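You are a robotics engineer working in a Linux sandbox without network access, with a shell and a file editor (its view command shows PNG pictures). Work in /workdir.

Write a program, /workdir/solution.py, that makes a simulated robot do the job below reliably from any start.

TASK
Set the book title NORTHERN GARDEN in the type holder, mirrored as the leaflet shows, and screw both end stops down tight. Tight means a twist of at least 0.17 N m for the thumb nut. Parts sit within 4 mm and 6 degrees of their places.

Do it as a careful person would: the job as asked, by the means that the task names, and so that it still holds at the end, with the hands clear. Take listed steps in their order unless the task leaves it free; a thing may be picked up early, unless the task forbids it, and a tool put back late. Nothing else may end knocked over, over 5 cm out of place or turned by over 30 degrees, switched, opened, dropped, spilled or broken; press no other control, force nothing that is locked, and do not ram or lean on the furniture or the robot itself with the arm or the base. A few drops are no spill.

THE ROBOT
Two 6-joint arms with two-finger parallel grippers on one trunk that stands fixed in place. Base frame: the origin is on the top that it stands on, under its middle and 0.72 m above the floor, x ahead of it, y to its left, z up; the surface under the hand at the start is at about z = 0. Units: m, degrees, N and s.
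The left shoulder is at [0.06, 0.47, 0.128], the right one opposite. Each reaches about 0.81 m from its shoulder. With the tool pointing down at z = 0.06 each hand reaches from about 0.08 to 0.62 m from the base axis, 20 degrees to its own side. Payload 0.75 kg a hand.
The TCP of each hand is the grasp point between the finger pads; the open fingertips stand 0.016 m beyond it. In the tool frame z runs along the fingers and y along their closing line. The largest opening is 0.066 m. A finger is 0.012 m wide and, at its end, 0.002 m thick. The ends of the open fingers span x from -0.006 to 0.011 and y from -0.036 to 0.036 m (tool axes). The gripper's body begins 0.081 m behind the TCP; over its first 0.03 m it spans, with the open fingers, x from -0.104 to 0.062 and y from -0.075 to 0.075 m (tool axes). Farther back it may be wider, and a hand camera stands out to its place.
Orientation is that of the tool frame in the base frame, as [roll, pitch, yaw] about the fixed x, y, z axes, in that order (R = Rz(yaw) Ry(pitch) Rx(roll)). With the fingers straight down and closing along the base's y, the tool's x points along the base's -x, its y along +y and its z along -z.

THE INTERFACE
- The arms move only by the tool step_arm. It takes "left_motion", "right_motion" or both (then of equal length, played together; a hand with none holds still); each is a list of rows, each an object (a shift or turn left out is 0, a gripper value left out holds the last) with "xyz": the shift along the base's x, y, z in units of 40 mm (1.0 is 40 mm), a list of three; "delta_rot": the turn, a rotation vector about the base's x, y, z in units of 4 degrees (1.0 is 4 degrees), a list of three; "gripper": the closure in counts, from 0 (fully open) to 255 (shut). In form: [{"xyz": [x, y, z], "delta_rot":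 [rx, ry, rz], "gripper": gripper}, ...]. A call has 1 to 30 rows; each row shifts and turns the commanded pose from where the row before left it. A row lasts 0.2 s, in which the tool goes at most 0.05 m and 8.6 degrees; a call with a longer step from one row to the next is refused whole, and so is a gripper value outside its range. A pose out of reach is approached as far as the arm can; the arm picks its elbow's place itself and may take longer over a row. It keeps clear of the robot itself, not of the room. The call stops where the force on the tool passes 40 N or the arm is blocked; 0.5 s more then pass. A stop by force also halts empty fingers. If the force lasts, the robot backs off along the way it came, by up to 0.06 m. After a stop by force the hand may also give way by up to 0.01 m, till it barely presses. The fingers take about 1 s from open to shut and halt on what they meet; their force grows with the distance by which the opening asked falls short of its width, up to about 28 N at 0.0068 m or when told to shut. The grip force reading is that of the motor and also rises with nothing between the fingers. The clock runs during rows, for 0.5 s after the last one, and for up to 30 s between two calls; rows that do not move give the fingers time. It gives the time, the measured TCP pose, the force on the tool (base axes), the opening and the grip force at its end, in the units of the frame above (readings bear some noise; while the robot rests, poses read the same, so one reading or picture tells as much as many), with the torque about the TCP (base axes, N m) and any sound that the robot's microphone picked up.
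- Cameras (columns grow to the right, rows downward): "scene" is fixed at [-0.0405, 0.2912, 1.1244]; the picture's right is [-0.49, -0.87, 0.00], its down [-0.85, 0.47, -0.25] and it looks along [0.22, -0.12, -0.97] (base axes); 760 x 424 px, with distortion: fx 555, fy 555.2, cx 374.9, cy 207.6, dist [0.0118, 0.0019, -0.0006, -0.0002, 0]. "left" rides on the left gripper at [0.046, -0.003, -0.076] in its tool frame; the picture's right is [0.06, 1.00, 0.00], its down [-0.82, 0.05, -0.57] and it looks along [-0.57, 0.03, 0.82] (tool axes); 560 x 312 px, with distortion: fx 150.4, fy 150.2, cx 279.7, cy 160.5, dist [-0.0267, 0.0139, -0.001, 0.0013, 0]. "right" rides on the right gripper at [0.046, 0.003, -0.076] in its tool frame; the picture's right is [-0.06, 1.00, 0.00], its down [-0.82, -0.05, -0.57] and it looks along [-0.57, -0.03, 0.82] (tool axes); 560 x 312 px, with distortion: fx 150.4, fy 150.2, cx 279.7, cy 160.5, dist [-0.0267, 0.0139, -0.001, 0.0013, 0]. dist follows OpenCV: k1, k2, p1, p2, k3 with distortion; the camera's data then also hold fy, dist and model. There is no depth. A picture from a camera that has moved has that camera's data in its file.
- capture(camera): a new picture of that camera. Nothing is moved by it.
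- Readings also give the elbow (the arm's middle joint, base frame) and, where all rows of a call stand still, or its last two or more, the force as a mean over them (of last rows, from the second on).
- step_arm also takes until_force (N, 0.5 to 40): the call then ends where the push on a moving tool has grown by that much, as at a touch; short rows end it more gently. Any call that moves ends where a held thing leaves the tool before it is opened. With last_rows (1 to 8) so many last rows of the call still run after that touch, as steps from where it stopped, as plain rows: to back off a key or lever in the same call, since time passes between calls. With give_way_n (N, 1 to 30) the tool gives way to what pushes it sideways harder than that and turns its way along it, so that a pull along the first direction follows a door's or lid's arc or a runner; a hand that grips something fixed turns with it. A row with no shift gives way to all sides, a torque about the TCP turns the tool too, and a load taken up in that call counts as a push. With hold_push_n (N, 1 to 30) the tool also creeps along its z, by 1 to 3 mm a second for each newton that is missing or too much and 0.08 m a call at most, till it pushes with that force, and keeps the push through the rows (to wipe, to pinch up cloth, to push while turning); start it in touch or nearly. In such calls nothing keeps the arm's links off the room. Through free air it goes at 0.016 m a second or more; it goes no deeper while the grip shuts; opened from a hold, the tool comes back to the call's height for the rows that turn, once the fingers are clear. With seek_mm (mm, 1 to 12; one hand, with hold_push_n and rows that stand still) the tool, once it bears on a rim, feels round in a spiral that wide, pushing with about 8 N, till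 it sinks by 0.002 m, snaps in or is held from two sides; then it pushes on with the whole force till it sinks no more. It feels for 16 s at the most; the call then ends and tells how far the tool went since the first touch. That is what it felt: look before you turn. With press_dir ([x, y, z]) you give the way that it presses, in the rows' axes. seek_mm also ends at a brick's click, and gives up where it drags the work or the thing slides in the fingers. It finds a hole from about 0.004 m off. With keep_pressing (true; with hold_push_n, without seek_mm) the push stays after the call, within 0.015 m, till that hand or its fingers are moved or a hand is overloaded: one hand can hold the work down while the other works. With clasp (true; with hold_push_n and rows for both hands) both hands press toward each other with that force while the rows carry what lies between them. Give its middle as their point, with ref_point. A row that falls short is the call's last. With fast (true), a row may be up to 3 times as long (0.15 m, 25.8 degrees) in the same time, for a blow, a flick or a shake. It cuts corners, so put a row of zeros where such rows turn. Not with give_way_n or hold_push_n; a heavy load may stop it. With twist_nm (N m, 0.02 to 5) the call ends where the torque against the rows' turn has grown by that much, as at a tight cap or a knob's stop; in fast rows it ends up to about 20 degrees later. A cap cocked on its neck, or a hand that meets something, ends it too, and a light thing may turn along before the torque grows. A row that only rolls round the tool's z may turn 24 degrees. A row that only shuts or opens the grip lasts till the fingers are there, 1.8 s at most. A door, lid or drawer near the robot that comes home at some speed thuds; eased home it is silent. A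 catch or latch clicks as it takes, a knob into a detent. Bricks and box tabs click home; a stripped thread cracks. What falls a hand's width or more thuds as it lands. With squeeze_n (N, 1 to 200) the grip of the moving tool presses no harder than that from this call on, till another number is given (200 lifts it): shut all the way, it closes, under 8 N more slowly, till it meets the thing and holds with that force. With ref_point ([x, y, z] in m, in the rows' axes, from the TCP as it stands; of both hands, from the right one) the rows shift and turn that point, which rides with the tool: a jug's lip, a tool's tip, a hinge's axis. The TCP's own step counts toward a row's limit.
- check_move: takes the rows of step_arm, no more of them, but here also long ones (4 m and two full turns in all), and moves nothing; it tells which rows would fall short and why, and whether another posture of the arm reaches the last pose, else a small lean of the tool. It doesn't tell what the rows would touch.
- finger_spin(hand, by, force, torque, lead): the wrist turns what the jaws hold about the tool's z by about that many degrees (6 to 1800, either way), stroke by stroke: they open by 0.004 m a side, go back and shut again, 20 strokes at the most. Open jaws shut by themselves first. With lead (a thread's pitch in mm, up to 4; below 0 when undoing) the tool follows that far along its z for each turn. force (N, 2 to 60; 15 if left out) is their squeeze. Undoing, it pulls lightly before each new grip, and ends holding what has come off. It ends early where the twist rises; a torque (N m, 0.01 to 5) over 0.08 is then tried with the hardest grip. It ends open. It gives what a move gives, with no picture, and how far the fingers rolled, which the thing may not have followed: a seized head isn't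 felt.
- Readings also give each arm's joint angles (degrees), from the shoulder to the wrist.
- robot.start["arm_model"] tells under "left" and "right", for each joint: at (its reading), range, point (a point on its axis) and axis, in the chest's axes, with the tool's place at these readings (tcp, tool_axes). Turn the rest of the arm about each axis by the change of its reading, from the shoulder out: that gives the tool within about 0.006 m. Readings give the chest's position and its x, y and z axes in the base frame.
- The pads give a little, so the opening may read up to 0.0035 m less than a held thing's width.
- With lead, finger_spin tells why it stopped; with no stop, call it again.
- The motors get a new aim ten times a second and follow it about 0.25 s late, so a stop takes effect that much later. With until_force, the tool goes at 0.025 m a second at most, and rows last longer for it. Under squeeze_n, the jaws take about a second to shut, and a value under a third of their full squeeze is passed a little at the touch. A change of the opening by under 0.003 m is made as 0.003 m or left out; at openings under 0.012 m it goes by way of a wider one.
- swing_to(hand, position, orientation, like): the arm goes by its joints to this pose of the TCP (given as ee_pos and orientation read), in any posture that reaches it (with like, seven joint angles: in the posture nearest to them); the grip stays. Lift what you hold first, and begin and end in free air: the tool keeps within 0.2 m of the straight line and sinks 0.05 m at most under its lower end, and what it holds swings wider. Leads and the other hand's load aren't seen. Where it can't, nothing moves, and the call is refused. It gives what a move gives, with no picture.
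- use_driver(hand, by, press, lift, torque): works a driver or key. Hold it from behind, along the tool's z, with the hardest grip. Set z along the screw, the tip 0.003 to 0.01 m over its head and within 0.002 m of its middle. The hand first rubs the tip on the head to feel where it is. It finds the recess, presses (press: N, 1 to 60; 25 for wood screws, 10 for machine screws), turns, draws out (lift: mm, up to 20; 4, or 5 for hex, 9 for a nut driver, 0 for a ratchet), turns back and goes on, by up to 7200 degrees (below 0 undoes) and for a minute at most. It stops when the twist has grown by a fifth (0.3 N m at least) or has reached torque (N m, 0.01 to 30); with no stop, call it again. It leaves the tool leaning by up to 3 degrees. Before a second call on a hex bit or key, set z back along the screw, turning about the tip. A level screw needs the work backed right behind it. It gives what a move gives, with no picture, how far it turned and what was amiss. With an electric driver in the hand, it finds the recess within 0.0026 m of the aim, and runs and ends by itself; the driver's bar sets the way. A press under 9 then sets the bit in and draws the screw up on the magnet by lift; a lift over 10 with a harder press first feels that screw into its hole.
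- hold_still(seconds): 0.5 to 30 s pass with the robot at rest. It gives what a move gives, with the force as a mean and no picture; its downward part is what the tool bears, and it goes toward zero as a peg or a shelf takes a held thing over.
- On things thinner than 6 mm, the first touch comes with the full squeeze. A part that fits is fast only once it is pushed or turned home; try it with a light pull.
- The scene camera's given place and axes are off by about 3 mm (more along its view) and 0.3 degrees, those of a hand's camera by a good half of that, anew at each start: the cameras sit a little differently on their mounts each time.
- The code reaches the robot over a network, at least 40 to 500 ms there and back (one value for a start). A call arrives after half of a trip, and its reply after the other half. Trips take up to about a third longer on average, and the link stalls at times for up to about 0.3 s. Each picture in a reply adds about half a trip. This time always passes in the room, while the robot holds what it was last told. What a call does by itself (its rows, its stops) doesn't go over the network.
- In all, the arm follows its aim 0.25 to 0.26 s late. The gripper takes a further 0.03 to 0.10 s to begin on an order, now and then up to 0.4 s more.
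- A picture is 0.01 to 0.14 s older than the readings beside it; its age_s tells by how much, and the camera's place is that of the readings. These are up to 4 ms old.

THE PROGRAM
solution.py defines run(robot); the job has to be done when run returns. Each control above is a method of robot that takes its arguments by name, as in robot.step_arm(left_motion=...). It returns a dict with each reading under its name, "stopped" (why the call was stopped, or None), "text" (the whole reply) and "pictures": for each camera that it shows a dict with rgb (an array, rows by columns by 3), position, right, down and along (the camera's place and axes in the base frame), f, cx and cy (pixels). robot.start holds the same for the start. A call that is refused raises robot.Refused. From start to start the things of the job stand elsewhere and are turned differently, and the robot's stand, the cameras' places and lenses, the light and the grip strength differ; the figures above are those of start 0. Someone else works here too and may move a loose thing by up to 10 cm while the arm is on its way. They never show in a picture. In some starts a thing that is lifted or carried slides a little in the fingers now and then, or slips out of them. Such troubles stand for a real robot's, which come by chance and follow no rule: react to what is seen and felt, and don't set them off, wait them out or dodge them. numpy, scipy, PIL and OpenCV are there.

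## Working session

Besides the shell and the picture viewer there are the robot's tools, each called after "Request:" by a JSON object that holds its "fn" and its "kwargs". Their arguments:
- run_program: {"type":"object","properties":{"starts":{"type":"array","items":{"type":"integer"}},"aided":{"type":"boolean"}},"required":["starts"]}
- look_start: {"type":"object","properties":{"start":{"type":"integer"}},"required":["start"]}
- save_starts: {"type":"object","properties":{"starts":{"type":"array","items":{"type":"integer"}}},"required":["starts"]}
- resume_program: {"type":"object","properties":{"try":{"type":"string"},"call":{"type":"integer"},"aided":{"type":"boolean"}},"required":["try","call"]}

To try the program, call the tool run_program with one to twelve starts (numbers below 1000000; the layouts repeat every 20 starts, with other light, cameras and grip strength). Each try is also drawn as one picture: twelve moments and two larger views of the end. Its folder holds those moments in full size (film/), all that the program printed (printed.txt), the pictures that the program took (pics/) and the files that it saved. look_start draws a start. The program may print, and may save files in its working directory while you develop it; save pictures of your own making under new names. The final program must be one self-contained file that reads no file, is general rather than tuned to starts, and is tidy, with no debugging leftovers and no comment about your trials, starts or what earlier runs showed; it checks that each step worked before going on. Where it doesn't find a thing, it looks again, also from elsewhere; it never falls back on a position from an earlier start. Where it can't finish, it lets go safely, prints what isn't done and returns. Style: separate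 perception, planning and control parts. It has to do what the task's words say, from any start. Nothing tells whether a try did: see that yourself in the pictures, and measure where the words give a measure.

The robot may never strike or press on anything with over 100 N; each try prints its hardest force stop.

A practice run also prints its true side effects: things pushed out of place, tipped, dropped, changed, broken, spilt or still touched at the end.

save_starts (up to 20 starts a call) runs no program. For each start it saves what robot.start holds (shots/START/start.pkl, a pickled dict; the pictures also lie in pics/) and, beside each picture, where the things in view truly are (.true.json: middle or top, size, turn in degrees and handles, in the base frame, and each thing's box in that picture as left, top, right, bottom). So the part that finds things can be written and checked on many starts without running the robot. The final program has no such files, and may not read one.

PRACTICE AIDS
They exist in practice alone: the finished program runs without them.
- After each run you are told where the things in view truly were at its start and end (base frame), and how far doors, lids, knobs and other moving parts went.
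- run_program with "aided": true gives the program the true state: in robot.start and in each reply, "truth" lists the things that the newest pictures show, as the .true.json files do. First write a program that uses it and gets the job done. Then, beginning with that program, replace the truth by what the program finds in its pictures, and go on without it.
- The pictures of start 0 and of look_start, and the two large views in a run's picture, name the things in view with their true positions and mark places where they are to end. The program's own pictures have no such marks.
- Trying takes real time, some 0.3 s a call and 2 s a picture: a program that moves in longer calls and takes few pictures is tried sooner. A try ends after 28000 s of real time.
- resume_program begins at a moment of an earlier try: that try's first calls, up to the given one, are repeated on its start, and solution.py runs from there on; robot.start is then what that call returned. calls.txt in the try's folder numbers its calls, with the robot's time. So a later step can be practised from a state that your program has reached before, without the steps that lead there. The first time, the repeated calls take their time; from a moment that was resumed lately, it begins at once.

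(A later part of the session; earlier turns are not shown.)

```bash
cd /workdir; ls; wc -l src/*; cat src/a_geom.py src/c_shapes.py
```

```text
ba0.py
cal1.pkl
cal1.py
cal2.py
cal3.pkl
cal3.py
cal4.py
calib.py
calib2.py
calib3.py
devlib.py
drops_020_start1.pkl
drops_020_start2.pkl
drops_020_start3.pkl
drops_020_start4.pkl
drops_020_start5.pkl
drops_020_start6.pkl
ds.pkl
dv.py
e1.py
e2.py
e3.py
ed.py
fing.py
ft.py
ft2.py
geo.py
gly0.py
glyboot.py
kin.py
m1.py
m2.py
m3.py
m4.py
m5.py
mk.py
mkds.py
mont.py
o1.txt
o2.txt
ov.py
pics
qd.py
rc.py
rt.py
runs
shots
solution.py
sp.py
src
src_017
src_019
src_021
start0
sv.py
t1.py
tl.py
tp.py
tq.py
v
wrap.py
   149 src/a_geom.py
    34 src/b_glyphs.py
   223 src/c_shapes.py
   531 src/d_view.py
   322 src/e_world.py
   225 src/f_plan.py
   167 src/g_arm.py
   527 src/h_job.py
  2178 total
"""Sets the title NORTHERN GARDEN in the type holder and screws both end stops down.

Lengths are in mm and poses are 4 x 4 matrices. The file has four parts: geometry,
perception, planning and control.
"""
import collections
import itertools

import cv2
import numpy as np
from scipy.spatial.transform import Rotation

# ============================================================================ geometry

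DEG = np.pi / 180
SIDES = ("left", "right")


def frame(x=0.0, y=0.0, z=0.0, yaw=0.0):
    """A pose that stands upright at a place, turned by yaw (radians)."""
    c, s = np.cos(yaw), np.sin(yaw)
    return np.array([[c, -s, 0, x], [s, c, 0, y], [0, 0, 1, z], [0, 0, 0, 1.0]])


def step(six):
    """The pose given by a shift and a rotation vector."""
    pose = np.eye(4)
    pose[:3, :3] = cv2.Rodrigues(np.array(six[3:], float))[0]
    pose[:3, 3] = six[:3]
    return pose


def inverse(pose):
    back = np.eye(4)
    back[:3, :3] = pose[:3, :3].T
    back[:3, 3] = -pose[:3, :3].T @ pose[:3, 3]
    return back


def apply(pose, points):
    return np.asarray(points, float) @ pose[:3, :3].T + pose[:3, 3]


def difference(goal, pose):
    """Shift and rotation vector, in base axes, that lead from pose to goal."""
    turn = Rotation.from_matrix(goal[:3, :3] @ pose[:3, :3].T).as_rotvec()
    return np.r_[goal[:3, 3] - pose[:3, 3], turn]


def moved(pose, six):
    """The pose after a shift and a turn about its own origin, both in base axes."""
    result = step(six)
    result[:3, :3] = result[:3, :3] @ pose[:3, :3]
    result[:3, 3] += pose[:3, 3]
    return result


def raised(pose, height):
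    return frame(z=height) @ pose


def tipped(about_x, about_y):
    """A turn about a level axis, in degrees."""
    return step([0, 0, 0, about_x * DEG, about_y * DEG, 0])


def heading(pose):
    return np.arctan2(pose[1, 0], pose[0, 0])


def wrap(angle, period=2 * np.pi):
    return (angle + period / 2) % period - period / 2


def skew(v):
    return np.array([[0, -v[2], v[1]], [v[2], 0, -v[0]], [-v[1], v[0], 0]])


def adjoint(pose):
    """Maps a small motion in the pose's own axes to the same motion about the base origin."""
    result = np.zeros((6, 6))
    result[:3, :3] = result[3:, 3:] = pose[:3, :3]
    result[:3, 3:] = skew(pose[:3, 3]) @ pose[:3, :3]
    return result


DOWN = np.diag([-1.0, 1.0, -1.0, 1.0])


def pointing_down(x, y, z, yaw=0.0):
    return frame(x, y, z, yaw) @ DOWN


def read_pose(reply, side):
    pose = np.eye(4)
    pose[:3, :3] = Rotation.from_euler("xyz", reply[side + "_orientation"], degrees=True).as_matrix()
    pose[:3, 3] = 1000 * np.array(reply[side + "_ee_pos"])
    return pose


class Chain:
    """The kinematics of one arm as its motors read them."""

    USED = [0, 1, 3, 4, 5, 6]

    def __init__(self, start, side):
        model = start["arm_model"][side]
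        chest = np.array(start["chest position"])
        self.rest = np.radians(model["at"])[self.USED]
        self.range = np.radians(model["range"])[self.USED]
        axes = np.array(model["axis"])[self.USED]
        self.axes = axes / np.linalg.norm(axes, axis=1)[:, None]
        self.points = 1000 * (np.array(model["point"])[self.USED] + chest)
        self.tool = np.eye(4)
        self.tool[:3, :3] = Rotation.from_matrix(np.array(model["tool_axes"]).T).as_matrix()
        self.tool[:3, 3] = 1000 * (model["tcp"] + chest)
        self.shoulder = self.points[1]

    def forward(self, joints):
        """The tool's pose, and its motion about the base origin for each joint."""
        pose, motions = np.eye(4), np.empty((6, 6))
        for j in range(6):
            axis, point = pose[:3, :3] @ self.axes[j], apply(pose, self.points[j])
            motions[:3, j], motions[3:, j] = skew(point) @ axis, axis
            turn = step(np.r_[0, 0, 0, axis * (joints[j] - self.rest[j])])
            turn[:3, 3] = point - turn[:3, :3] @ point
            pose = turn @ pose
        return pose @ self.tool, motions

    def guess(self, goal):
        """The resting posture, swung toward the goal and turned like it."""
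        swing = np.subtract(*(np.arctan2(*(pose[:3, 3] - self.points[0])[1::-1]) for pose in (goal, self.tool)))
        joints = self.rest.copy()
        joints[0] += wrap(swing) * np.sign(self.axes[0, 2])
        joints[5] = wrap(joints[5] + (heading(goal) - heading(self.tool) - swing) * np.sign(self.axes[5, 2]))
        return joints

    def solve(self, goal, joints, forward=None):
        """Joint angles near the given ones that reach the goal, or None."""
        joints = np.array(joints, float)
        for _ in range(40):
            pose, motions = (forward or self.forward)(joints)
            error = difference(goal, pose)
            if np.abs(error * [1, 1, 1, 200, 200, 200]).max() < 0.005:
                return joints
            change = np.linalg.solve(adjoint(frame(*-pose[:3, 3])) @ motions, error)
            joints += change * min(1.0, 0.4 / np.abs(change).max())
            joints[2] = max(joints[2], 0.5 * DEG)
        return None

TRAY = 8.0            # height of the surface that the parts stand on
SORT_LENGTH = 21.0    # a sort's size across its row
LETTER_HEIGHT, SHOULDER, SPACER_HEIGHT = 23.0, 20.5, 20.0
SPACER, SPACER_WIDTH = " ", 16.3

# The holder, from the middle of its foot; its rows run along y.
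BASE_TOP, ROW_FLOOR, ROW_RIM = 8.6, 23.2, 31.9
ROW_OFFSET, ROW_WIDTH, ROW_END = 20.4, 22.3, 68.85
STUD_OFFSET, STUD_TOP = 113.0, 29.5
BASE_X, BASE_Y, BLOCK_X, BLOCK_Y = 48.6, 134.5, 43.0, 77.1
DOT_X, DOT_Y, DOT_PITCH, DOT_RADIUS = -43.3, 101.3, 13.1, 4.05

# An end stop, from the foot of its hole; its nose points along -y.
STOP_WIDTH, STOP_PLATE, STOP_HEIGHT = 20.4, 9.0, 31.2
STOP_TAIL, STOP_BACK, STOP_FRONT, STOP_NOSE, NOSE_FOOT = 12.0, 27.2, 35.0, 43.9, 15.3
STOP_HOLE = 3.4
NUT_RADIUS, NUT_HEIGHT, NUT_HOLE = 12.45, 12.1, 2.85
THREAD_TOP, PITCH = 24.6, 1.0
FINGER_TIP, PAD_MIDDLE, PAD_GIVE = 16.0, 3.4, 0.9


class Shape:
    """Edges by which a thing is found in pictures, and boxes that hide what lies behind it.

    A polarity of 1 says that the left side of an edge, seen from above, is the brighter.
    The `telling` points decide whether the thing is there; the others only help to place it.
    A part also has `handles` (middle, closing axis, width) and `rests`: the axes that can point
    up when it lies still, each with the number of quarter turns that it is from standing.
    """

    lean = 24.0    # degrees from which a part that is let go still falls back on its foot

    def __init__(self, name, height, spacing, weight=25.0):
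        self.name, self.height, self.spacing, self.weight = name, height, spacing, weight
        self.points, self.tangents = np.zeros((0, 3)), np.zeros((0, 3))
        self.polarity, self.boxes = np.zeros(0, int), np.zeros((0, 2, 3))
        self.telling, self.helping, self.upright = np.zeros(0, bool), False, self

    def path(self, corners, polarity=0):
        corners = np.array(corners, float)
        legs = np.diff(corners, axis=0)
        ends = np.r_[0, np.cumsum(np.linalg.norm(legs, axis=1))]
        count = max(2, int(round(ends[-1] / self.spacing)))
        along = (np.arange(count) + 0.5) * ends[-1] / count
        leg = np.searchsorted(ends, along) - 1
        direction = legs[leg] / np.diff(ends)[leg, None]
        self.points = np.r_[self.points, corners[leg] + direction * (along - ends[leg])[:, None]]
        self.tangents = np.r_[self.tangents, direction * ends[-1] / count]
        self.polarity = np.r_[self.polarity, np.full(count, polarity)]
        self.telling = np.r_[self.telling, np.full(count, not self.helping)]

    def loop(self, corners, z, polarity=0):
        self.path([(x, y, z) for x, y in list(corners) + [corners[0]]], polarity)

    def circle(self, x, y, z, radius, polarity=0):
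        turns = np.arange(48) * np.pi / 24
        self.loop(np.c_[x + radius * np.cos(turns), y + radius * np.sin(turns)], z, polarity)

    def box(self, one, other, edges=""):
        """A box with its top ("t"), bottom ("b") and vertical ("v") edges as asked."""
        low, high = np.minimum(one, other).astype(float), np.maximum(one, other).astype(float)
        self.boxes = np.r_[self.boxes, [[low, high]]]
        corners = [(low[0], low[1]), (high[0], low[1]), (high[0], high[1]), (low[0], high[1])]
        for a, b in zip(corners, corners[1:] + corners[:1]):
            for letter, start, end in (("t", (*a, high[2]), (*b, high[2])), ("b", (*a, low[2]), (*b, low[2])),
                                       ("v", (*a, low[2]), (*a, high[2]))):
                if letter in edges:
                    self.path([start, end])

    @property
    def corners(self):
        return np.array([c for box in self.boxes for c in itertools.product(*box.T)])

    @property
    def middle(self):
        return self.boxes.mean(axis=(0, 1))

    @property
    def material(self):
        return "brass" if self.upright.name in GLYPHS else "blue" if self.upright.name == "stop" else "steel"


X, Y, Z = np.eye(3)


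def sort_shape(name, width, height, spacing):
    shape = Shape(name, height, spacing)
    shape.width, shape.grip = width, SORT_LENGTH
    shape.handles = [(Z * height / 2, axis, size) for axis, size in ((X, SORT_LENGTH), (Y, width), (Z, height))]
    shape.rests = [(0, Z), (1, X), (1, -X), (1, Y), (1, -Y), (0 if name == SPACER else 2, -Z)]
    return shape


def letter_shape(name):
    width, outline = GLYPHS[name]
    shape = sort_shape(name, width, LETTER_HEIGHT, 1.1)
    shape.loops = [np.array(part.split(), float).reshape(-1, 2) / 10 for part in outline.split("|")]
    for loop in shape.loops:
        shape.loop(loop, LETTER_HEIGHT, polarity=1)
    shape.telling = (width / 2 - np.abs(shape.points[:, 1]) > 2.4) | (np.abs(shape.tangents[:, 1]) > 0.8)
    shape.helping, shape.spacing = True, 2.5
    shape.box((-SORT_LENGTH / 2, -width / 2, 0), (SORT_LENGTH / 2, width / 2, LETTER_HEIGHT - 1), "bv")
    return shape


def spacer_shape():
    shape = sort_shape(SPACER, SPACER_WIDTH, SPACER_HEIGHT, 1.5)
    shape.box((-SORT_LENGTH / 2, -SPACER_WIDTH / 2, 0), (SORT_LENGTH / 2, SPACER_WIDTH / 2, SPACER_HEIGHT), "t")
    shape.helping, shape.spacing = True, 2.5
    shape.box(*shape.boxes[0], "bv")
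    shape.face = [(x, y, SPACER_HEIGHT) for x in (-7, 0, 7) for y in (-5, 0, 5)]
    return shape


def nut_shape():
    shape = Shape("nut", NUT_HEIGHT, 1.3)
    shape.grip = 2 * NUT_RADIUS - 0.4
    shape.circle(0, 0, NUT_HEIGHT, NUT_RADIUS, polarity=1)
    shape.circle(0, 0, NUT_HEIGHT, NUT_HOLE, polarity=-1)
    for x, y in ((11.5, 4.8), (8.8, 8.8), (4.8, 11.5)):
        shape.box((-x, -y, 0), (x, y, NUT_HEIGHT - 0.5))
    shape.face = [(8 * np.cos(t), 8 * np.sin(t), NUT_HEIGHT) for t in np.arange(9) * 0.7]
    shape.handles = [(Z * NUT_HEIGHT / 2, frame(yaw=turn * DEG)[:3, 0], shape.grip) for turn in range(0, 180, 15)]
    shape.rests, shape.lean = [(0, Z), (0, -Z)], 50.0
    return shape


def stop_shape():
    shape = Shape("stop", STOP_HEIGHT, 1.8, weight=40.0)
    shape.grip, half = STOP_WIDTH, STOP_WIDTH / 2
    profile = [(STOP_TAIL, 0), (STOP_TAIL, STOP_PLATE), (-STOP_BACK, STOP_PLATE), (-STOP_BACK, STOP_HEIGHT),
               (-STOP_NOSE, STOP_HEIGHT), (-STOP_NOSE, NOSE_FOOT), (-STOP_FRONT, NOSE_FOOT), (-STOP_FRONT, 0)]
    for x in (-half, half):
        shape.path([(x, y, z) for y, z in profile + profile[:1]])
    for y, z in profile:
        shape.path([(-half, y, z), (half, y, z)])
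    shape.circle(0, 0, STOP_PLATE, STOP_HOLE, polarity=-1)
    shape.box((-half, STOP_TAIL, 0), (half, -STOP_FRONT, STOP_PLATE))
    shape.box((-half, -STOP_BACK, 0), (half, -STOP_FRONT, STOP_HEIGHT))
    shape.box((-half, -STOP_BACK, NOSE_FOOT), (half, -STOP_NOSE, STOP_HEIGHT))
    shape.face = ([(x, y, STOP_HEIGHT) for x in (-6, 6) for y in (-31, -40)]
                  + [(x, y, STOP_PLATE) for x in (-7, 7) for y in (7, -8, -18)])
    plate, _, head = shape.boxes.mean(axis=1)
    shape.handles = [(plate, X, STOP_WIDTH), (head, X, STOP_WIDTH), (head, Y, STOP_NOSE - STOP_BACK),
                     (plate, Y, STOP_TAIL + STOP_FRONT), (plate, Z, STOP_PLATE)]
    shape.rests = [(0, Z), (1, X), (1, -X), (2, tipped(150, 0)[:3, 2])]
    return shape


def fallen_shape(upright):
    """A part as it is known when it may lie any way up: by the edges of its body and the plain skin between them."""
    shape = Shape("fallen " + upright.name, upright.height, 2.5)
    shape.upright, shape.boxes = upright, upright.boxes
    if upright.name == "stop":
        shape.points, shape.tangents, shape.telling = upright.points, upright.tangents, upright.telling
        shape.polarity = 0 * upright.polarity
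    elif upright.name == "nut":
        for z, radius in itertools.product((0, NUT_HEIGHT), (NUT_RADIUS, NUT_HOLE)):
            shape.circle(0, 0, z, radius)
    else:
        shape.boxes = np.zeros((0, 2, 3))
        shape.box(upright.boxes[0, 0], np.minimum(upright.boxes[0, 1], SHOULDER), "tbv")
    skin = []
    for (low, high), normal in itertools.product(shape.boxes, (X, Y, Z, -X, -Y, -Z)):
        for shares in itertools.product(*([(1 + n) / 2] if n else [0.27, 0.5, 0.73] for n in normal)):
            point = low + shares * (high - low)
            covered = ((point + normal > shape.boxes[:, 0]) & (point + normal < shape.boxes[:, 1])).all(axis=1).any()
            if not covered and np.linalg.norm(shape.points - point, axis=1).min() > 3:
                skin.append((point, normal))
    shape.skin, shape.normals = np.array(skin[::len(skin) // 60 + 1]).transpose(1, 0, 2)
    return shape


def holder_shape():
    shape = Shape("holder", ROW_RIM, 3.0, weight=120.0)
    inner, outer = ROW_OFFSET - ROW_WIDTH / 2, ROW_OFFSET + ROW_WIDTH / 2
    shape.box((-BASE_X, -BASE_Y, 0), (BASE_X, BASE_Y, BASE_TOP), "t")
    shape.box((-BLOCK_X, -BLOCK_Y, BASE_TOP), (BLOCK_X, BLOCK_Y, ROW_FLOOR), "bv")
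    shape.box((-inner, -BLOCK_Y, ROW_FLOOR), (inner, BLOCK_Y, ROW_RIM))
    rim = []
    for s in (1, -1):
        shape.box((s * outer, -BLOCK_Y, ROW_FLOOR), (s * BLOCK_X, BLOCK_Y, ROW_RIM))
        shape.box((s * inner, -s * ROW_END, ROW_FLOOR), (s * outer, -s * BLOCK_Y, ROW_RIM))
        row = [(s * outer, s * BLOCK_Y), (s * outer, -s * ROW_END), (s * inner, -s * ROW_END), (s * inner, s * BLOCK_Y)]
        rim += [(s * BLOCK_X, -s * BLOCK_Y), (s * BLOCK_X, s * BLOCK_Y)] + row
        shape.loop(row, ROW_FLOOR)
    shape.loop(rim, ROW_RIM)
    shape.spacing = 1.5
    for s in (1, -1):
        shape.circle(DOT_X, DOT_Y + s * DOT_PITCH / 2, BASE_TOP, DOT_RADIUS)
    return shape


def finger_shape(sign):
    """The outline of a fingertip in the tool frame, with the jaws shut."""
    shape = Shape("finger", 0.0, 1.3)
    outline = [(11.4, 9.3, -1.0), (8.4, 0.6, FINGER_TIP), (8.4, 0.1, FINGER_TIP), (-1.5, 0.1, FINGER_TIP), (-13.8, 3.45, -18.0)]
    shape.path(np.array(outline) * [1, sign, 1], polarity=-sign)
    shape.hull = np.array(outline + [(20, 31, -44), (29, 30, -48), (-30, 7, -55), (-30, 30, -55), (25, 7, -65),
                                     (25, 30, -65)]) * [1, sign, 1]
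    return shape


def finger_bulk(opening):
    """Points on the lower part of both fingers, in the tool frame."""
    sections = ((-1.5, 8.4, 0, FINGER_TIP), (-1.5, 8.4, 2, FINGER_TIP), (-5, 10, 5.5, 7), (-8, 11.5, 9.5, -1), (-14, 15, 18, -18))
    return np.array([(x, sign * (opening / 2 + y), z) for first, last, y, z in sections
                     for x in np.linspace(first, last, 3) for sign in (1, -1)])


def hand_bulk(opening):
    """Points on the rest of the hand, in the tool frame: the upper fingers, the camera and the body."""
    fingers = [(x, sign * (opening / 2 + y), z) for x, z in ((-20, -35), (20, -40), (-30, -55), (29, -50))
               for y in (5, 30) for sign in (1, -1)]
    camera = [(x, y, -72) for x in (46, 64) for y in (-22, 0, 22)]
    body = [(x, y, -81) for x in np.linspace(-104, 62, 9) for y in np.linspace(-75, 75, 9)]
    return np.array(fingers + camera + body)


LETTERS = {name: letter_shape(name) for name in GLYPHS}
SHAPES = {shape.name: shape for shape in [*LETTERS.values(), spacer_shape(), nut_shape(), stop_shape(), holder_shape()]}
FALLEN = {name: fallen_shape(shape) for name, shape in SHAPES.items() if name != "holder"}
```

```bash
cd /workdir; cat src/d_view.py
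```

```text
class View:
    """One picture of a hand's camera, and what can be measured in it."""

    BINS = 16

    def __init__(self, picture):
        self.focal = np.array([picture["f"], picture.get("fy", picture["f"])])
        self.centre = np.array([picture["cx"], picture["cy"]])
        self.distortion = np.array(picture.get("dist", np.zeros(5)), float)
        self.rgb = picture["rgb"]
        self.size = np.array(self.rgb.shape[1::-1])
        self.image = cv2.GaussianBlur(255 * (self.rgb.astype(np.float32) / 255) ** 0.7, (0, 0), 0.6)
        self.blocked = np.zeros(self.rgb.shape[:2], np.uint8)
        self.blocked[int(0.72 * self.size[1]):] = 1
        across, down = (cv2.Sobel(self.image, cv2.CV_32F, *d, scale=0.125) for d in ((1, 0), (0, 1)))
        slopes = [np.cos(a) * across + np.sin(a) * down for a in np.arange(self.BINS // 2) * 2 * np.pi / self.BINS]
        rising = [s.sum(axis=2) / 3 ** 0.5 for s in slopes]
        rising += [-r for r in rising]
        plain = [np.linalg.norm(s, axis=2) for s in slopes] * 2
        strength = np.maximum(np.array(plain + rising, np.float32), 0)
        self.response = strength / (strength + 12)

    @staticmethod
    def given_pose(picture):
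        pose = np.eye(4)
        axes = np.array([picture["right"], picture["down"], picture["along"]]).T
        pose[:3, :3], pose[:3, 3] = Rotation.from_matrix(axes).as_matrix(), 1000 * np.array(picture["position"])
        return pose

    def project(self, points):
        """Pixels of points that are given in the camera's frame."""
        k1, k2, p1, p2, k3 = self.distortion
        depth = np.maximum(points[..., 2], 1.0)
        x, y = np.clip(points[..., 0] / depth, -4, 4), np.clip(points[..., 1] / depth, -4, 4)
        r2 = x * x + y * y
        scale = 1 + r2 * (k1 + r2 * (k2 + r2 * k3))
        bent = np.stack([x * scale + 2 * p1 * x * y + p2 * (r2 + 2 * x * x),
                         y * scale + p1 * (r2 + 2 * y * y) + 2 * p2 * x * y], axis=-1)
        return self.centre + self.focal * bent

    def motion(self, relative, points):
        """How the pixels of a thing's points move with small motions in the thing's frame."""
        seen = apply(relative, points)
        pixels = self.project(seen)
        shifts = np.stack([(self.project(seen + 0.01 * relative[:3, k]) - pixels) / 0.01 for k in range(3)], axis=2)
        return pixels, np.concatenate([shifts, np.cross(points[:, None, :], shifts)], axis=2)

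    def block(self, points):
        hull = cv2.convexHull(np.clip(self.project(points), -3000, 3000).astype(np.int32))
        cv2.fillConvexPoly(self.blocked, hull, 1)
        cv2.polylines(self.blocked, [hull], True, 1, 5)

    def inside(self, pixels, margin=4):
        return ((pixels > margin) & (pixels < self.size - 1 - margin)).all(axis=-1)

    def cells(self, pixels):
        """The rows and columns nearest to pixels."""
        return tuple(np.clip(pixels[..., k] + 0.5, 0, self.size[k] - 1).astype(int) for k in (1, 0))

    def clear(self, pixels):
        return self.inside(pixels) & (self.blocked[self.cells(pixels)] == 0)

    def sample(self, pixels, image=None):
        pixels = pixels.astype(np.float32)
        return cv2.remap(self.image if image is None else image, pixels[..., 0], pixels[..., 1], cv2.INTER_CUBIC,
                         borderMode=cv2.BORDER_REPLICATE)

    def edge_score(self, pixels, normals, polarity, weights):
        """The mean strength of edges at sets of pixels (sets x points x 2)."""
        angle = np.arctan2(normals[:, 1], normals[:, 0]) + np.pi * (polarity > 0)
        channel = np.round(angle * self.BINS / (2 * np.pi)).astype(int) % self.BINS + self.BINS * (polarity != 0)
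        return self.response[(channel, *self.cells(pixels))] @ (weights / weights.sum())

    def render(self, boxes):
        """For each pixel: the depth of the nearest box (corners and pose), its number, and the axis of its face."""
        pixels = np.stack(np.meshgrid(*map(np.arange, self.size)), axis=2).astype(np.float32)
        rays = cv2.undistortPoints(((pixels - self.centre) / self.focal).reshape(-1, 1, 2), np.eye(3), self.distortion)
        rays = np.dstack([rays.reshape(pixels.shape), np.ones(pixels.shape[:2])])
        depth, number, axis = (np.full(pixels.shape[:2], value) for value in (np.inf, -1, 0))
        for k, (box, pose) in enumerate(boxes):
            corners = apply(pose, list(itertools.product(*box.T)))
            if corners[:, 2].max() > 10:
                window = tuple(slice(cells.min(), cells.max() + 1) for cells in self.cells(self.project(corners)))
                ends = (box - inverse(pose)[:3, 3])[:, None, None] / (rays[window] @ pose[:3, :3] + 1e-9)
                enter, leave = ends.min(axis=0), ends.max(axis=0).min(axis=2)
                hit = (enter.max(axis=2) < np.minimum(leave, depth[window])) & (leave > 0)
                depth[window][hit], number[window][hit], axis[window][hit] = enter[hit].max(axis=1), k, enter[hit].argmax(axis=1)
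        return depth, number, axis

    def tint(self, material):
        """From -1 to 1, how much each pixel looks like a material."""
        red, green, blue = self.image.transpose(2, 0, 1)
        total = red + green + blue + 30
        if material == "brass":
            tint = np.maximum(((np.minimum(red, 1.3 * green) - blue) / total - 0.1) / 0.08, np.minimum((total - 690) / 60, 0.3))
        elif material == "blue":
            tint = ((blue - np.maximum(red, 0.85 * green)) / total - 0.07) / 0.04
        else:
            tint = np.minimum(2 - (np.abs(2 * green - red - blue) + 0.5 * np.abs(red - blue)) / total / 0.03, (total - 280) / 100)
        return np.clip(tint, -1, 1)

    def find_edges(self, pixels, normals, polarity, reach):
        """The likeliest edge on each normal within reach: where it is, and how clear."""
        offsets = np.arange(-reach - 1, reach + 1.01, 0.5)
        line = pixels[:, None] + offsets[None, :, None] * normals[:, None]
        side = 0.8 * normals[:, None, ::-1] * [1, -1]
        profile = (self.sample(line - side) + self.sample(line) + self.sample(line + side)) / 3
        slope = profile[:, 2:] - profile[:, :-2]
        strength = np.where(polarity[:, None] == 0, np.linalg.norm(slope, axis=2),
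                            -polarity[:, None] * slope.sum(axis=2) / 3 ** 0.5)
        before, at, after = strength[:, :-2], strength[:, 1:-1], strength[:, 2:]
        merit = np.where((at >= before) & (at > after), np.minimum(at, 30), 0) * np.exp(-(offsets[2:-2] / reach) ** 2)
        rows, best = np.arange(len(pixels)), merit.argmax(axis=1)
        before, at, after = before[rows, best], at[rows, best], after[rows, best]
        offset = offsets[2:-2][best] + np.clip(0.25 * (before - after) / np.minimum(before - 2 * at + after, -1e-6), -0.5, 0.5)
        return pixels + offset[:, None] * normals, np.clip((at - 2.5) / 7, 0, 1) * (merit.max(axis=1) > 0)


def hidden(eye, points, boxes):
    """Which points lie behind or within any of the boxes."""
    rays = (points - eye)[:, None, :]
    rays = np.where(np.abs(rays) < 1e-9, 1e-9, rays)
    one, other = (boxes[:, 0] + 0.02 - eye) / rays, (boxes[:, 1] - 0.02 - eye) / rays
    enter, leave = np.minimum(one, other).max(axis=2), np.maximum(one, other).min(axis=2)
    return ((np.minimum(leave, 1) - np.maximum(enter, 0)) * np.linalg.norm(rays, axis=2) > 0.4).any(axis=1)


def room(scene, points):
    """The distance from each point to the nearest thing of a scene."""
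    nearest = np.full(np.shape(points)[:-1], np.inf)
    for shape, pose in scene:
        own = apply(inverse(pose), points)
        for low, high in shape.boxes:
            nearest = np.minimum(nearest, np.linalg.norm(own - np.clip(own, low, high), axis=-1))
    return nearest


class Sighting:
    """The edges of one shape, matched in one picture. Poses are in the camera's frame."""

    def __init__(self, view, shape, relative, others=()):
        self.view, self.shape, self.relative, self.quality = view, shape, relative, 0.0
        seen = apply(relative, shape.points)
        pixels = view.project(seen)
        keep = np.flatnonzero((view.inside(pixels) if shape.name == "finger" else view.clear(pixels))
                              & (seen[:, 2] > 25) & (np.linalg.norm(seen, axis=1) < 420))
        for other, pose in [(shape, relative), *others]:
            if len(keep) and len(other.boxes):
                back = inverse(pose)
                keep = keep[~hidden(back[:3, 3], apply(back, seen[keep]), other.boxes)]
        outline = pixels[keep[shape.telling[keep]]]
        if shape.helping and len(outline):
            gaps = np.linalg.norm(pixels[keep, None] - outline, axis=2).min(axis=1)
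            keep = keep[shape.telling[keep] | (shape.polarity[keep] != 0) | (gaps > 2.5)]
        self.points, self.tangents, self.polarity = shape.points[keep], shape.tangents[keep], shape.polarity[keep]
        self.weights = np.minimum(np.linalg.norm(view.project(apply(relative, self.points + self.tangents))
                                                 - pixels[keep], axis=1) / 1.5, 1.5)
        self.telling = shape.telling[keep]
        self.share = self.telling.sum() / shape.telling.sum()
        self.grain = np.linalg.norm(relative[:3, 3]) ** 2 / max(relative[2, 3], 1.0) / view.focal[0]
        self.usable = self.weights @ self.telling > 12
        eye = inverse(relative)[:3, 3]
        self.plain = self.share > 0.5 and self.grain < 1.8 and np.hypot(*eye[:2]) < eye[2] - shape.height

    def layout(self):
        pixels, motion = self.view.motion(self.relative, self.points)
        along = np.einsum("nij,nj->ni", motion[:, :, :3], self.tangents)
        along /= np.linalg.norm(along, axis=1)[:, None] + 1e-9
        return pixels, along[:, ::-1] * [-1, 1], motion

    def search(self, spread):
        """Moves to the best place along the three motions that are least certain in the picture."""
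        few = slice(None, None, len(self.points) // 160 + 1)
        pixels, normals, motion = (part[few] for part in self.layout())
        values, vectors = np.linalg.eigh(spread)
        root = vectors * np.sqrt(np.maximum(values, 0))
        _, sizes, turns = np.linalg.svd((motion @ root).reshape(-1, 6) / np.sqrt(len(pixels)), full_matrices=False)
        grids = []
        for size, most in zip(sizes[:3], (16, 16, 6)):
            count = int(min(most, np.ceil(3 * size / 0.9)))
            grids.append(np.linspace(-3, 3, 2 * count + 1) if size > 0.2 else np.zeros(1))
        trials = np.array(np.meshgrid(*grids)).reshape(3, -1).T
        changes = trials @ (root @ turns[:3].T).T
        shifted = pixels + (changes @ motion.reshape(-1, 6).T).reshape(len(trials), -1, 2).astype(np.float32)
        scores = self.view.edge_score(shifted, normals, self.polarity[few], self.weights[few] + 1e-6)
        best = np.argmax(scores * (1 - 0.012 * (trials ** 2).sum(axis=1)))
        self.relative = self.relative @ step(changes[best])
        return scores[best]

    def refine(self, spread, reaches=(3.0, 2.0, 1.5, 1.5)):
        total = np.zeros(6)
        for reach in reaches:
            pixels, self.normals, _ = self.layout()
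            self.found, clarity = self.view.find_edges(pixels, self.normals, self.polarity, reach)
            for _ in range(2):
                misses = self.misses(self.relative)[0]
                if self.shape.name in LETTERS or self.shape.name == SPACER:
                    misses = self.discount_swell(misses, self.weights * clarity * (np.abs(misses) < 2))
                self.trust = self.weights * clarity / (1 + (3 * misses / reach) ** 2) ** 2
                self.trust /= 0.2 ** 2 * (1 + self.trust.sum() / self.shape.weight)
                stiffness, pull, _ = self.equations(self.relative)
                change = np.linalg.solve(np.eye(6) + spread @ stiffness, spread @ (pull + stiffness @ total)) - total
                self.relative, total = self.relative @ step(change), total + change
        self.fits = clarity * np.exp(-(self.misses(self.relative)[0] / 0.8) ** 2)
        weights = self.weights * self.telling
        mean = np.average(self.fits, weights=weights)
        directed = weights * (self.tangents[:, :2] ** 2).T / (self.tangents ** 2).sum(axis=1)
        self.quality = ((directed @ self.fits + 4 * mean) / (directed.sum(axis=1) + 4)).min()
        self.cost = self.equations(self.relative)[2]
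        return self

    def discount_swell(self, misses, weights):
        """Blur makes a bright face look wider or narrower; that says nothing about its place."""
        outline = (self.telling | (self.polarity != 0)).astype(float)
        design = np.c_[outline, self.normals]
        weighted = design.T * weights * outline
        swell = np.linalg.solve(weighted @ design + 3 * np.eye(3), weighted @ misses)[0] * outline
        self.found = self.found + swell[:, None] * self.normals
        return misses - swell

    def misses(self, relative):
        pixels, motion = self.view.motion(relative, self.points)
        return ((pixels - self.found) * self.normals).sum(axis=1), np.einsum("ni,nij->nj", self.normals, motion)

    def equations(self, relative):
        misses, slopes = self.misses(relative)
        return slopes.T @ (slopes * self.trust[:, None]), -slopes.T @ (self.trust * misses), self.trust @ misses ** 2


def spreads(*sigmas):
    """A covariance from three lengths and three angles in degrees."""
    return np.diag((np.array(sigmas) * [1, 1, 1, DEG, DEG, DEG]) ** 2)


class GlyphReader:
    """Tells which letter a face shows, and how it is turned, by correlation."""

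    HALF, TURNS, SHIFT = 13, 48, 4

    def __init__(self):
        self.kinds, faces, masks = [], [], []
        size = 2 * self.HALF + 1
        for shape in LETTERS.values():
            body = shape.boxes[0][:, :2] * 0.97
            outline = [np.array([body[0], (body[1, 0], body[0, 1]), body[1], (body[0, 0], body[1, 1])])]
            for yaw in np.arange(self.TURNS) * 2 * np.pi / self.TURNS:
                drawn = []
                for loops in (shape.loops, outline):
                    fine = np.zeros((size * 4, size * 4), np.float32)
                    turned = [(loop @ frame(yaw=yaw)[:2, :2].T + self.HALF + 0.375) * 64 for loop in loops]
                    cv2.fillPoly(fine, [np.round(t).astype(np.int32) for t in turned], 1.0, shift=4)
                    drawn.append(cv2.resize(fine, (size, size), interpolation=cv2.INTER_AREA))
                faces.append([cv2.GaussianBlur(drawn[0], (0, 0), blur).ravel() for blur in (0.7, 1.5)])
                masks.append(drawn[1].ravel())
                self.kinds.append((shape.name, yaw))
        self.masks = np.array(masks) / np.sum(masks, axis=1)[:, None]
        faces = np.array(faces).transpose(1, 0, 2)
        faces -= (faces * self.masks).sum(axis=2, keepdims=True)
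        self.faces = faces * self.masks / np.sqrt((faces ** 2 * self.masks).sum(axis=2, keepdims=True))

    def read(self, view, camera, place):
        """The letter near a place: its name, pose, correlation and lead over the next best."""
< truncated lines 265-292 >
...* (eye[2] - z))
        if known is not None:
            valid &= self.view.sample(pixels, known) == 0
        return places, self.view.sample(pixels), valid

    def holders(self):
        """Sightings of the holder at the poses that would fit a pair of red dots."""
        lever = adjoint(frame(DOT_X, DOT_Y))
        spread = lever @ spreads(2, 2, 10, 2.5, 2.5, 3.5) @ lever.T
        places, colours, valid = self.top_view(TRAY + BASE_TOP)
        redness = cv2.GaussianBlur(colours[..., 0] - colours[..., 1:].max(axis=2), (0, 0), 1.5)
        redness -= cv2.morphologyEx(redness, cv2.MORPH_OPEN, np.ones((15, 15)))
        valid &= colours[..., 0] > 1.25 * colours[..., 1:].max(axis=2)
        dots = places[(redness == cv2.dilate(redness, np.ones((9, 9)))) & (redness > 20) & valid][:30]
        for one, other in itertools.permutations(dots, 2):
            if abs(np.linalg.norm(one - other) - DOT_PITCH) < 3:
                pose = frame(*(one + other)[:2] / 2, TRAY, np.arctan2(*(one - other)[1::-1]) - np.pi / 2)
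                yield self.attempt(SHAPES["holder"], pose @ frame(-DOT_X, -DOT_Y), spread)

    def attempt(self, shape, pose, spread):
        """The sighting of a shape that is supposed to be near a pose."""
        sighting = Sighting(self.view, shape, self.back @ pose)
        for scale in (1.0, 0.3):
            if sighting.usable:
                sighting.search(spread * scale)
                sighting = Sighting(self.view, shape, sighting.relative)
        return sighting.refine(spread) if sighting.usable else sighting

    def parts(self, known):
        """Sightings of small parts, outside the known area of the picture."""
        places, colours, valid = self.top_view(TRAY + 19, known)
        if valid.sum() < 500:
            return
        greenness = colours[..., 1] - np.maximum(colours[..., 0], colours[..., 2])
        oddness = cv2.GaussianBlur(colours.max(axis=2) - 2 * greenness, (0, 0), 4)
        oddness -= cv2.morphologyEx(oddness, cv2.MORPH_OPEN, cv2.getStructuringElement(cv2.MORPH_ELLIPSE, (37, 37)))
        peaks = (oddness == cv2.dilate(oddness, np.ones((19, 19)))) & (oddness > 20) & valid
        eye = self.camera[:3, 3]
        for _, row, column in sorted(zip(-oddness[peaks], *np.nonzero(peaks)))[:40]:
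            ray = places[row, column] - eye
            red, _, blue = colours[max(row - 3, 0):row + 4, max(column - 3, 0):column + 4].mean(axis=(0, 1))
            found = []
            if blue < 1.35 * red:
                place = eye + ray * (TRAY + LETTER_HEIGHT - eye[2]) / ray[2]
                name, pose, score, _ = self.reader.read(self.view, self.camera, place)
                if score > 0.65:
                    name, pose, score, _ = self.reader.read(self.view, self.camera, apply(pose, (0, 0, LETTER_HEIGHT)))
                found = self.confirmed(LETTERS[name], pose) if score > 0.8 else []
            if not found:
                for name in (SPACER, "nut") if blue < 1.35 * red else ("stop",):
                    found += self.confirmed(SHAPES[name], self.best_turn(SHAPES[name], ray))
            yield from found

    def confirmed(self, shape, pose):
        """The sighting of a proposed part, in a list that is empty if edges or colours speak against it."""
        sighting = self.attempt(shape, pose, spreads(1, 1, 1, 1, 1, 3))
        pose = self.camera @ sighting.relative
        whole = sighting.share > (0.45 if shape.name == "stop" else 0.9)
        sure = whole and sighting.quality > (0.5 if shape.name == "stop" else 0.7)
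        return [sighting] if sure and (shape.name in LETTERS or self.right_colour(shape, pose) > 0.75) and self.on_tray(pose) else []

    def best_turn(self, shape, ray):
        eye = self.camera[:3, 3]
        middle = np.mean(shape.face, axis=0)
        place = eye + ray * (TRAY + middle[2] - eye[2]) / ray[2]
        yaws = {"stop": np.arange(0, 360, 12), SPACER: np.arange(0, 180, 10), "nut": [0]}[shape.name]
        slack = 6.0 if shape.name == "stop" else 2.0
        best = (-1.0, frame(*place[:2], TRAY))
        for yaw in yaws:
            trial = Sighting(self.view, shape, self.back @ frame(*place, yaw * DEG) @ frame(*-middle))
            if trial.usable:
                score = trial.search(spreads(slack, slack, 0, 0, 0, 0))
                pose = self.camera @ trial.relative
                score *= 0.3 + self.right_colour(shape, pose)
                best = max(best, (score, pose), key=lambda b: b[0])
        return best[1]

    def on_tray(self, pose):
        """Whether much of the ground round a place is green."""
        ring = [(24 * np.cos(t), 24 * np.sin(t), 0) for t in np.arange(16) * np.pi / 8]
        pixels = self.view.project(apply(self.back @ pose, ring))
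        red, green, blue = self.view.sample(pixels[None])[0].T
        return np.mean(((green > 1.06 * red) & (2 * green > 1.08 * (red + blue)))[self.view.clear(pixels)].tolist() or 0) > 0.35

    def right_colour(self, shape, pose):
        """The share of a part's face that has the part's colour."""
        colours = self.view.sample(self.view.project(apply(self.back @ pose, shape.face))[None])[0] + 1
        red, green, blue = colours.T
        if shape.name == "stop":
            return np.mean((blue > 1.45 * red) & (blue > 1.15 * green))
        level = np.median(green)
        return np.mean((np.abs(green / level - 1) < 0.13) & (np.abs(2 * green / (red + blue) - 1) < 0.07)
                       & (np.abs(blue / red - 1) < 0.2) & (level > 70))


class Clue:
    """What one picture shows of a material, apart from the things that are known.

    A scene is a list of the shapes and poses of those things.
    """

    def __init__(self, view, camera, scene, material):
        self.view, self.eye, self.back = view, camera[:3, 3], inverse(camera)
        boxes = [(shape, box, self.back @ pose) for shape, pose in scene for box in shape.boxes]
        self.depth, number, axis = view.render([entry[1:] for entry in boxes])
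        alike, letter, metal = np.array([(shape.material == material and box[1, 2] != BASE_TOP, shape.name in LETTERS,
                                          shape.name == "holder") for shape, box, _ in boxes] + [(False,) * 3])[number].transpose(2, 0, 1)
        glyph, tint = letter & (axis == 2), view.tint(material)
        self.tint = np.where(glyph, cv2.GaussianBlur(tint, (0, 0), 2.5), np.minimum(tint, 1 - alike)).astype(np.float32)
        self.edges = view.response[:View.BINS // 2].copy()
        self.roughness = self.edges.max(axis=0)
        seams = cv2.morphologyEx((3 * number + axis).astype(np.int16), cv2.MORPH_GRADIENT, np.ones((5, 5))) != 0
        self.promise = np.maximum(self.tint, 0)
        if material == "steel":
            self.promise = np.maximum(self.promise, 2.5 * (self.roughness - 0.2) * (metal & alike & ~seams))
        view.response = None

    def locate(self, points):
        """The pixels of points; which of them are in view, and which lie behind a known thing."""
        seen = apply(self.back, points)
        pixels = self.view.project(seen)
        return pixels, self.view.clear(pixels), seen[..., 2] > self.depth[self.view.cells(pixels)] + 3


class Hunt:
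    """Finds a fallen part in any posture, from its colour and its edges in several pictures."""

    QUARTER_TURNS = Rotation.create_group("O").as_matrix().round()
    MERIT = np.array([1, -0.5, 0.25])    # of its edges, of edges on its skin, and of its colour

    def __init__(self, name):
        self.shape, self.clues, self.scene, self.random = FALLEN[name], [], [], np.random.default_rng(0)
        octants = self.shape.middle + 300 * np.array(list(itertools.product((-1, 1), repeat=3)))
        self.facing = np.array([~hidden(eye, self.shape.points, self.shape.boxes) for eye in octants])

    def add(self, view, camera, scene):
        self.scene = scene
        self.clues.append(Clue(view, camera, scene, self.shape.material))

    def places(self, centre, reach):
        """Where something of the part's look and size lies on what is known, the likeliest first."""
        offsets = np.arange(-reach - 30, reach + 30.1, 2)
        places = np.stack(np.broadcast_arrays(centre[0] + offsets, centre[1] + offsets[:, None], TRAY + 11), axis=2)
        for shape, pose in self.scene:
            own = apply(inverse(pose), places)[..., :2]
            for low, high in shape.boxes if shape is shape.upright else ():
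                above = ((own > low[:2] - 2) & (own < high[:2] + 2)).all(axis=2)
                places[above, 2] = np.maximum(places[above, 2], pose[2, 3] + high[2] + 11)
        total, count = np.zeros((2, *places.shape[:2]), np.float32)
        for clue in self.clues:
            pixels, clear, behind = clue.locate(places)
            valid = clear & ~behind & (np.linalg.norm(places[..., :2] - clue.eye[:2], axis=2) < 1.3 * clue.eye[2])
            total += valid * clue.view.sample(pixels, clue.promise)
            count += valid
        blobs = cv2.GaussianBlur(total / np.maximum(count, 1.3), (0, 0), 3)
        blobs -= cv2.morphologyEx(blobs, cv2.MORPH_OPEN, cv2.getStructuringElement(cv2.MORPH_ELLIPSE, (23, 23)))
        distance = np.hypot(offsets, offsets[:, None]) / reach
        peaks = (blobs == cv2.dilate(blobs, np.ones((13, 13)))) & (blobs > 0.13) & (distance < 1)
        return places[peaks][np.argsort((0.2 * distance - blobs)[peaks])]

    def near(self, place):
        """The pictures that show a place best."""
        clues = [clue for clue in self.clues if clue.locate(place)[1]]
        return sorted(clues, key=lambda clue: np.linalg.norm(clue.eye - place))[:7]

    def score(self, turns, middles, clues):
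        """For each of many poses: how strong the edges are, how rough the skin is, and how right its colour."""
        shape, sums, totals = self.shape, np.zeros((3, len(turns))), np.zeros((3, len(turns)))
        points, tangents, skin, normals = (part @ turns.transpose(0, 2, 1) for part in (
            shape.points - shape.middle, shape.tangents, shape.skin - shape.middle, shape.normals))
        for clue in clues:
            rays = (clue.eye - middles) / np.linalg.norm(clue.eye - middles, axis=1)[:, None]
            pixels, clear, behind = clue.locate(points + middles[:, None])
            along = tangents @ clue.view.motion(clue.back, middles[:1])[1][0, :, :3].T
            weights = self.facing[(np.einsum("ni,nij->nj", rays, turns) > 0) @ [4, 2, 1]] * clear * np.linalg.norm(along, axis=2)
            channel = np.round(np.arctan2(along[..., 0], -along[..., 1]) * View.BINS / (2 * np.pi)).astype(int) % len(clue.edges)
            edges = (clue.edges[(channel, *clue.view.cells(pixels))] * weights * ~behind).sum(axis=1)
            length = (weights * (1 - 0.7 * behind)).sum(axis=1)
            pixels, clear, behind = clue.locate(skin + middles[:, None])
            weights = np.maximum(np.einsum("ni,nki->nk", rays, normals) - 0.25, 0) * clear * ~behind
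            cells = clue.view.cells(pixels)
            sums += [edges, (clue.roughness[cells] * weights).sum(axis=1), (clue.tint[cells] * weights).sum(axis=1)]
            totals += [length, weights.sum(axis=1), weights.sum(axis=1)]
        return (sums + [[0], [1], [0]]) / (totals + [[10], [2], [2]])

    def fit(self, place):
        """The pose near a place that suits the pictures best, by a random search; and its scores."""
        clues, random = self.near(place), self.random

        def merit():
            return self.MERIT @ self.score(turns, middles, clues)

        level = Rotation.from_euler("z", random.uniform(0, 2 * np.pi, (1200, 1))).as_matrix() @ np.tile(self.QUARTER_TURNS, (50, 1, 1))
        turns = np.r_[level, Rotation.from_quat(random.normal(size=(1200, 4))).as_matrix()]
        middles = place + random.normal(0, 0.07 * np.ptp(self.shape.skin, axis=0).max() + 2, (len(turns), 3))
        merits = merit()
        for size, count in zip(np.geomspace(2.5, 0.3, 14), np.geomspace(48, 3, 14).astype(int)):
            best = np.argsort(-merits)[:count]
            changes = random.normal(0, size, (2, count, 24, 3)) * (random.random((2, count, 24, 3)) < 0.6)
            changes[:, :, 0] = 0
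            turns = Rotation.from_rotvec(changes[0].reshape(-1, 3) * 3.5 * DEG).as_matrix() @ turns[best].repeat(24, axis=0)
            middles = (middles[best, None] + changes[1]).reshape(-1, 3)
            merits = merit()
            best = merits.reshape(count, 24).argmax(axis=1) + 24 * np.arange(count)
            turns, middles, merits = turns[best], middles[best], merits[best]
        best = merits.argmax()
        return self.pose(turns[best], middles[best]), self.score(turns[best, None], middles[best, None], clues)[:, 0]

    def pose(self, turn, middle):
        pose = frame(*middle - turn @ self.shape.middle)
        pose[:3, :3] = turn
        return pose

    def likeness(self, letter, pose, clues):
        """How much the face of a letter in that pose looks like its glyph; middling if it is hidden."""
        drawn = cv2.fillPoly(np.zeros((120, 120), np.float32), [np.round(4 * loop + 60).astype(np.int32) for loop in letter.loops], 1.0)
        grid = np.array(list(itertools.product(np.arange(-9, 9.1), np.arange(1.5 - letter.width / 2, letter.width / 2 - 1.4))))
        strokes = cv2.GaussianBlur(drawn, (0, 0), 4)[tuple((4 * grid + 60).astype(int).T[::-1])]
        strokes = (strokes - strokes.mean()) / strokes.std()
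        face = apply(pose, np.c_[grid, np.full(len(grid), LETTER_HEIGHT - 0.5)])
        total, weight = 0.034 - 0.004 * abs(pose[2, 2]), 0.1
        for clue in clues:
            ray, (pixels, clear, behind) = clue.eye - face.mean(axis=0), clue.locate(face)
            squareness = ray @ pose[:3, 2] / np.linalg.norm(ray)
            if squareness > 0.3 and clear.all() and behind.mean() < 0.25:
                greys = clue.view.sample(pixels + np.array(list(itertools.product((-1, 0, 1), repeat=2)))[:, None]).mean(axis=2)
                share = (squareness * 150 / np.linalg.norm(ray)) ** 2
                total += share * (greys @ strokes / len(grid) / np.maximum(greys.std(axis=1), 15)).max()
                weight += share
        return total / weight

    def read(self, pose, names):
        """Which of the letters a block is, and its pose with the face where the glyph is."""
        middle = apply(pose, self.shape.middle)
        clues, turns = self.near(middle), pose[:3, :3] @ self.QUARTER_TURNS
        edges = self.score(turns, np.tile(middle, (len(turns), 1)), clues)[0]
        options = [(self.likeness(LETTERS[name], self.pose(turn, middle), clues) - 0.15 * max(turn[2, 2], 0) + 0.5 * edge,
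                    name, self.pose(turn, middle)) for turn, edge in zip(turns, edges) for name in names]
        trace("   faces", *(f"{o[0]:.2f}{o[1]}{np.round(o[2][:3, 2], 1)}" for o in sorted(options, key=lambda o: -o[0])[:9:2]))
        return max(options, key=lambda option: option[0])[1:]
```

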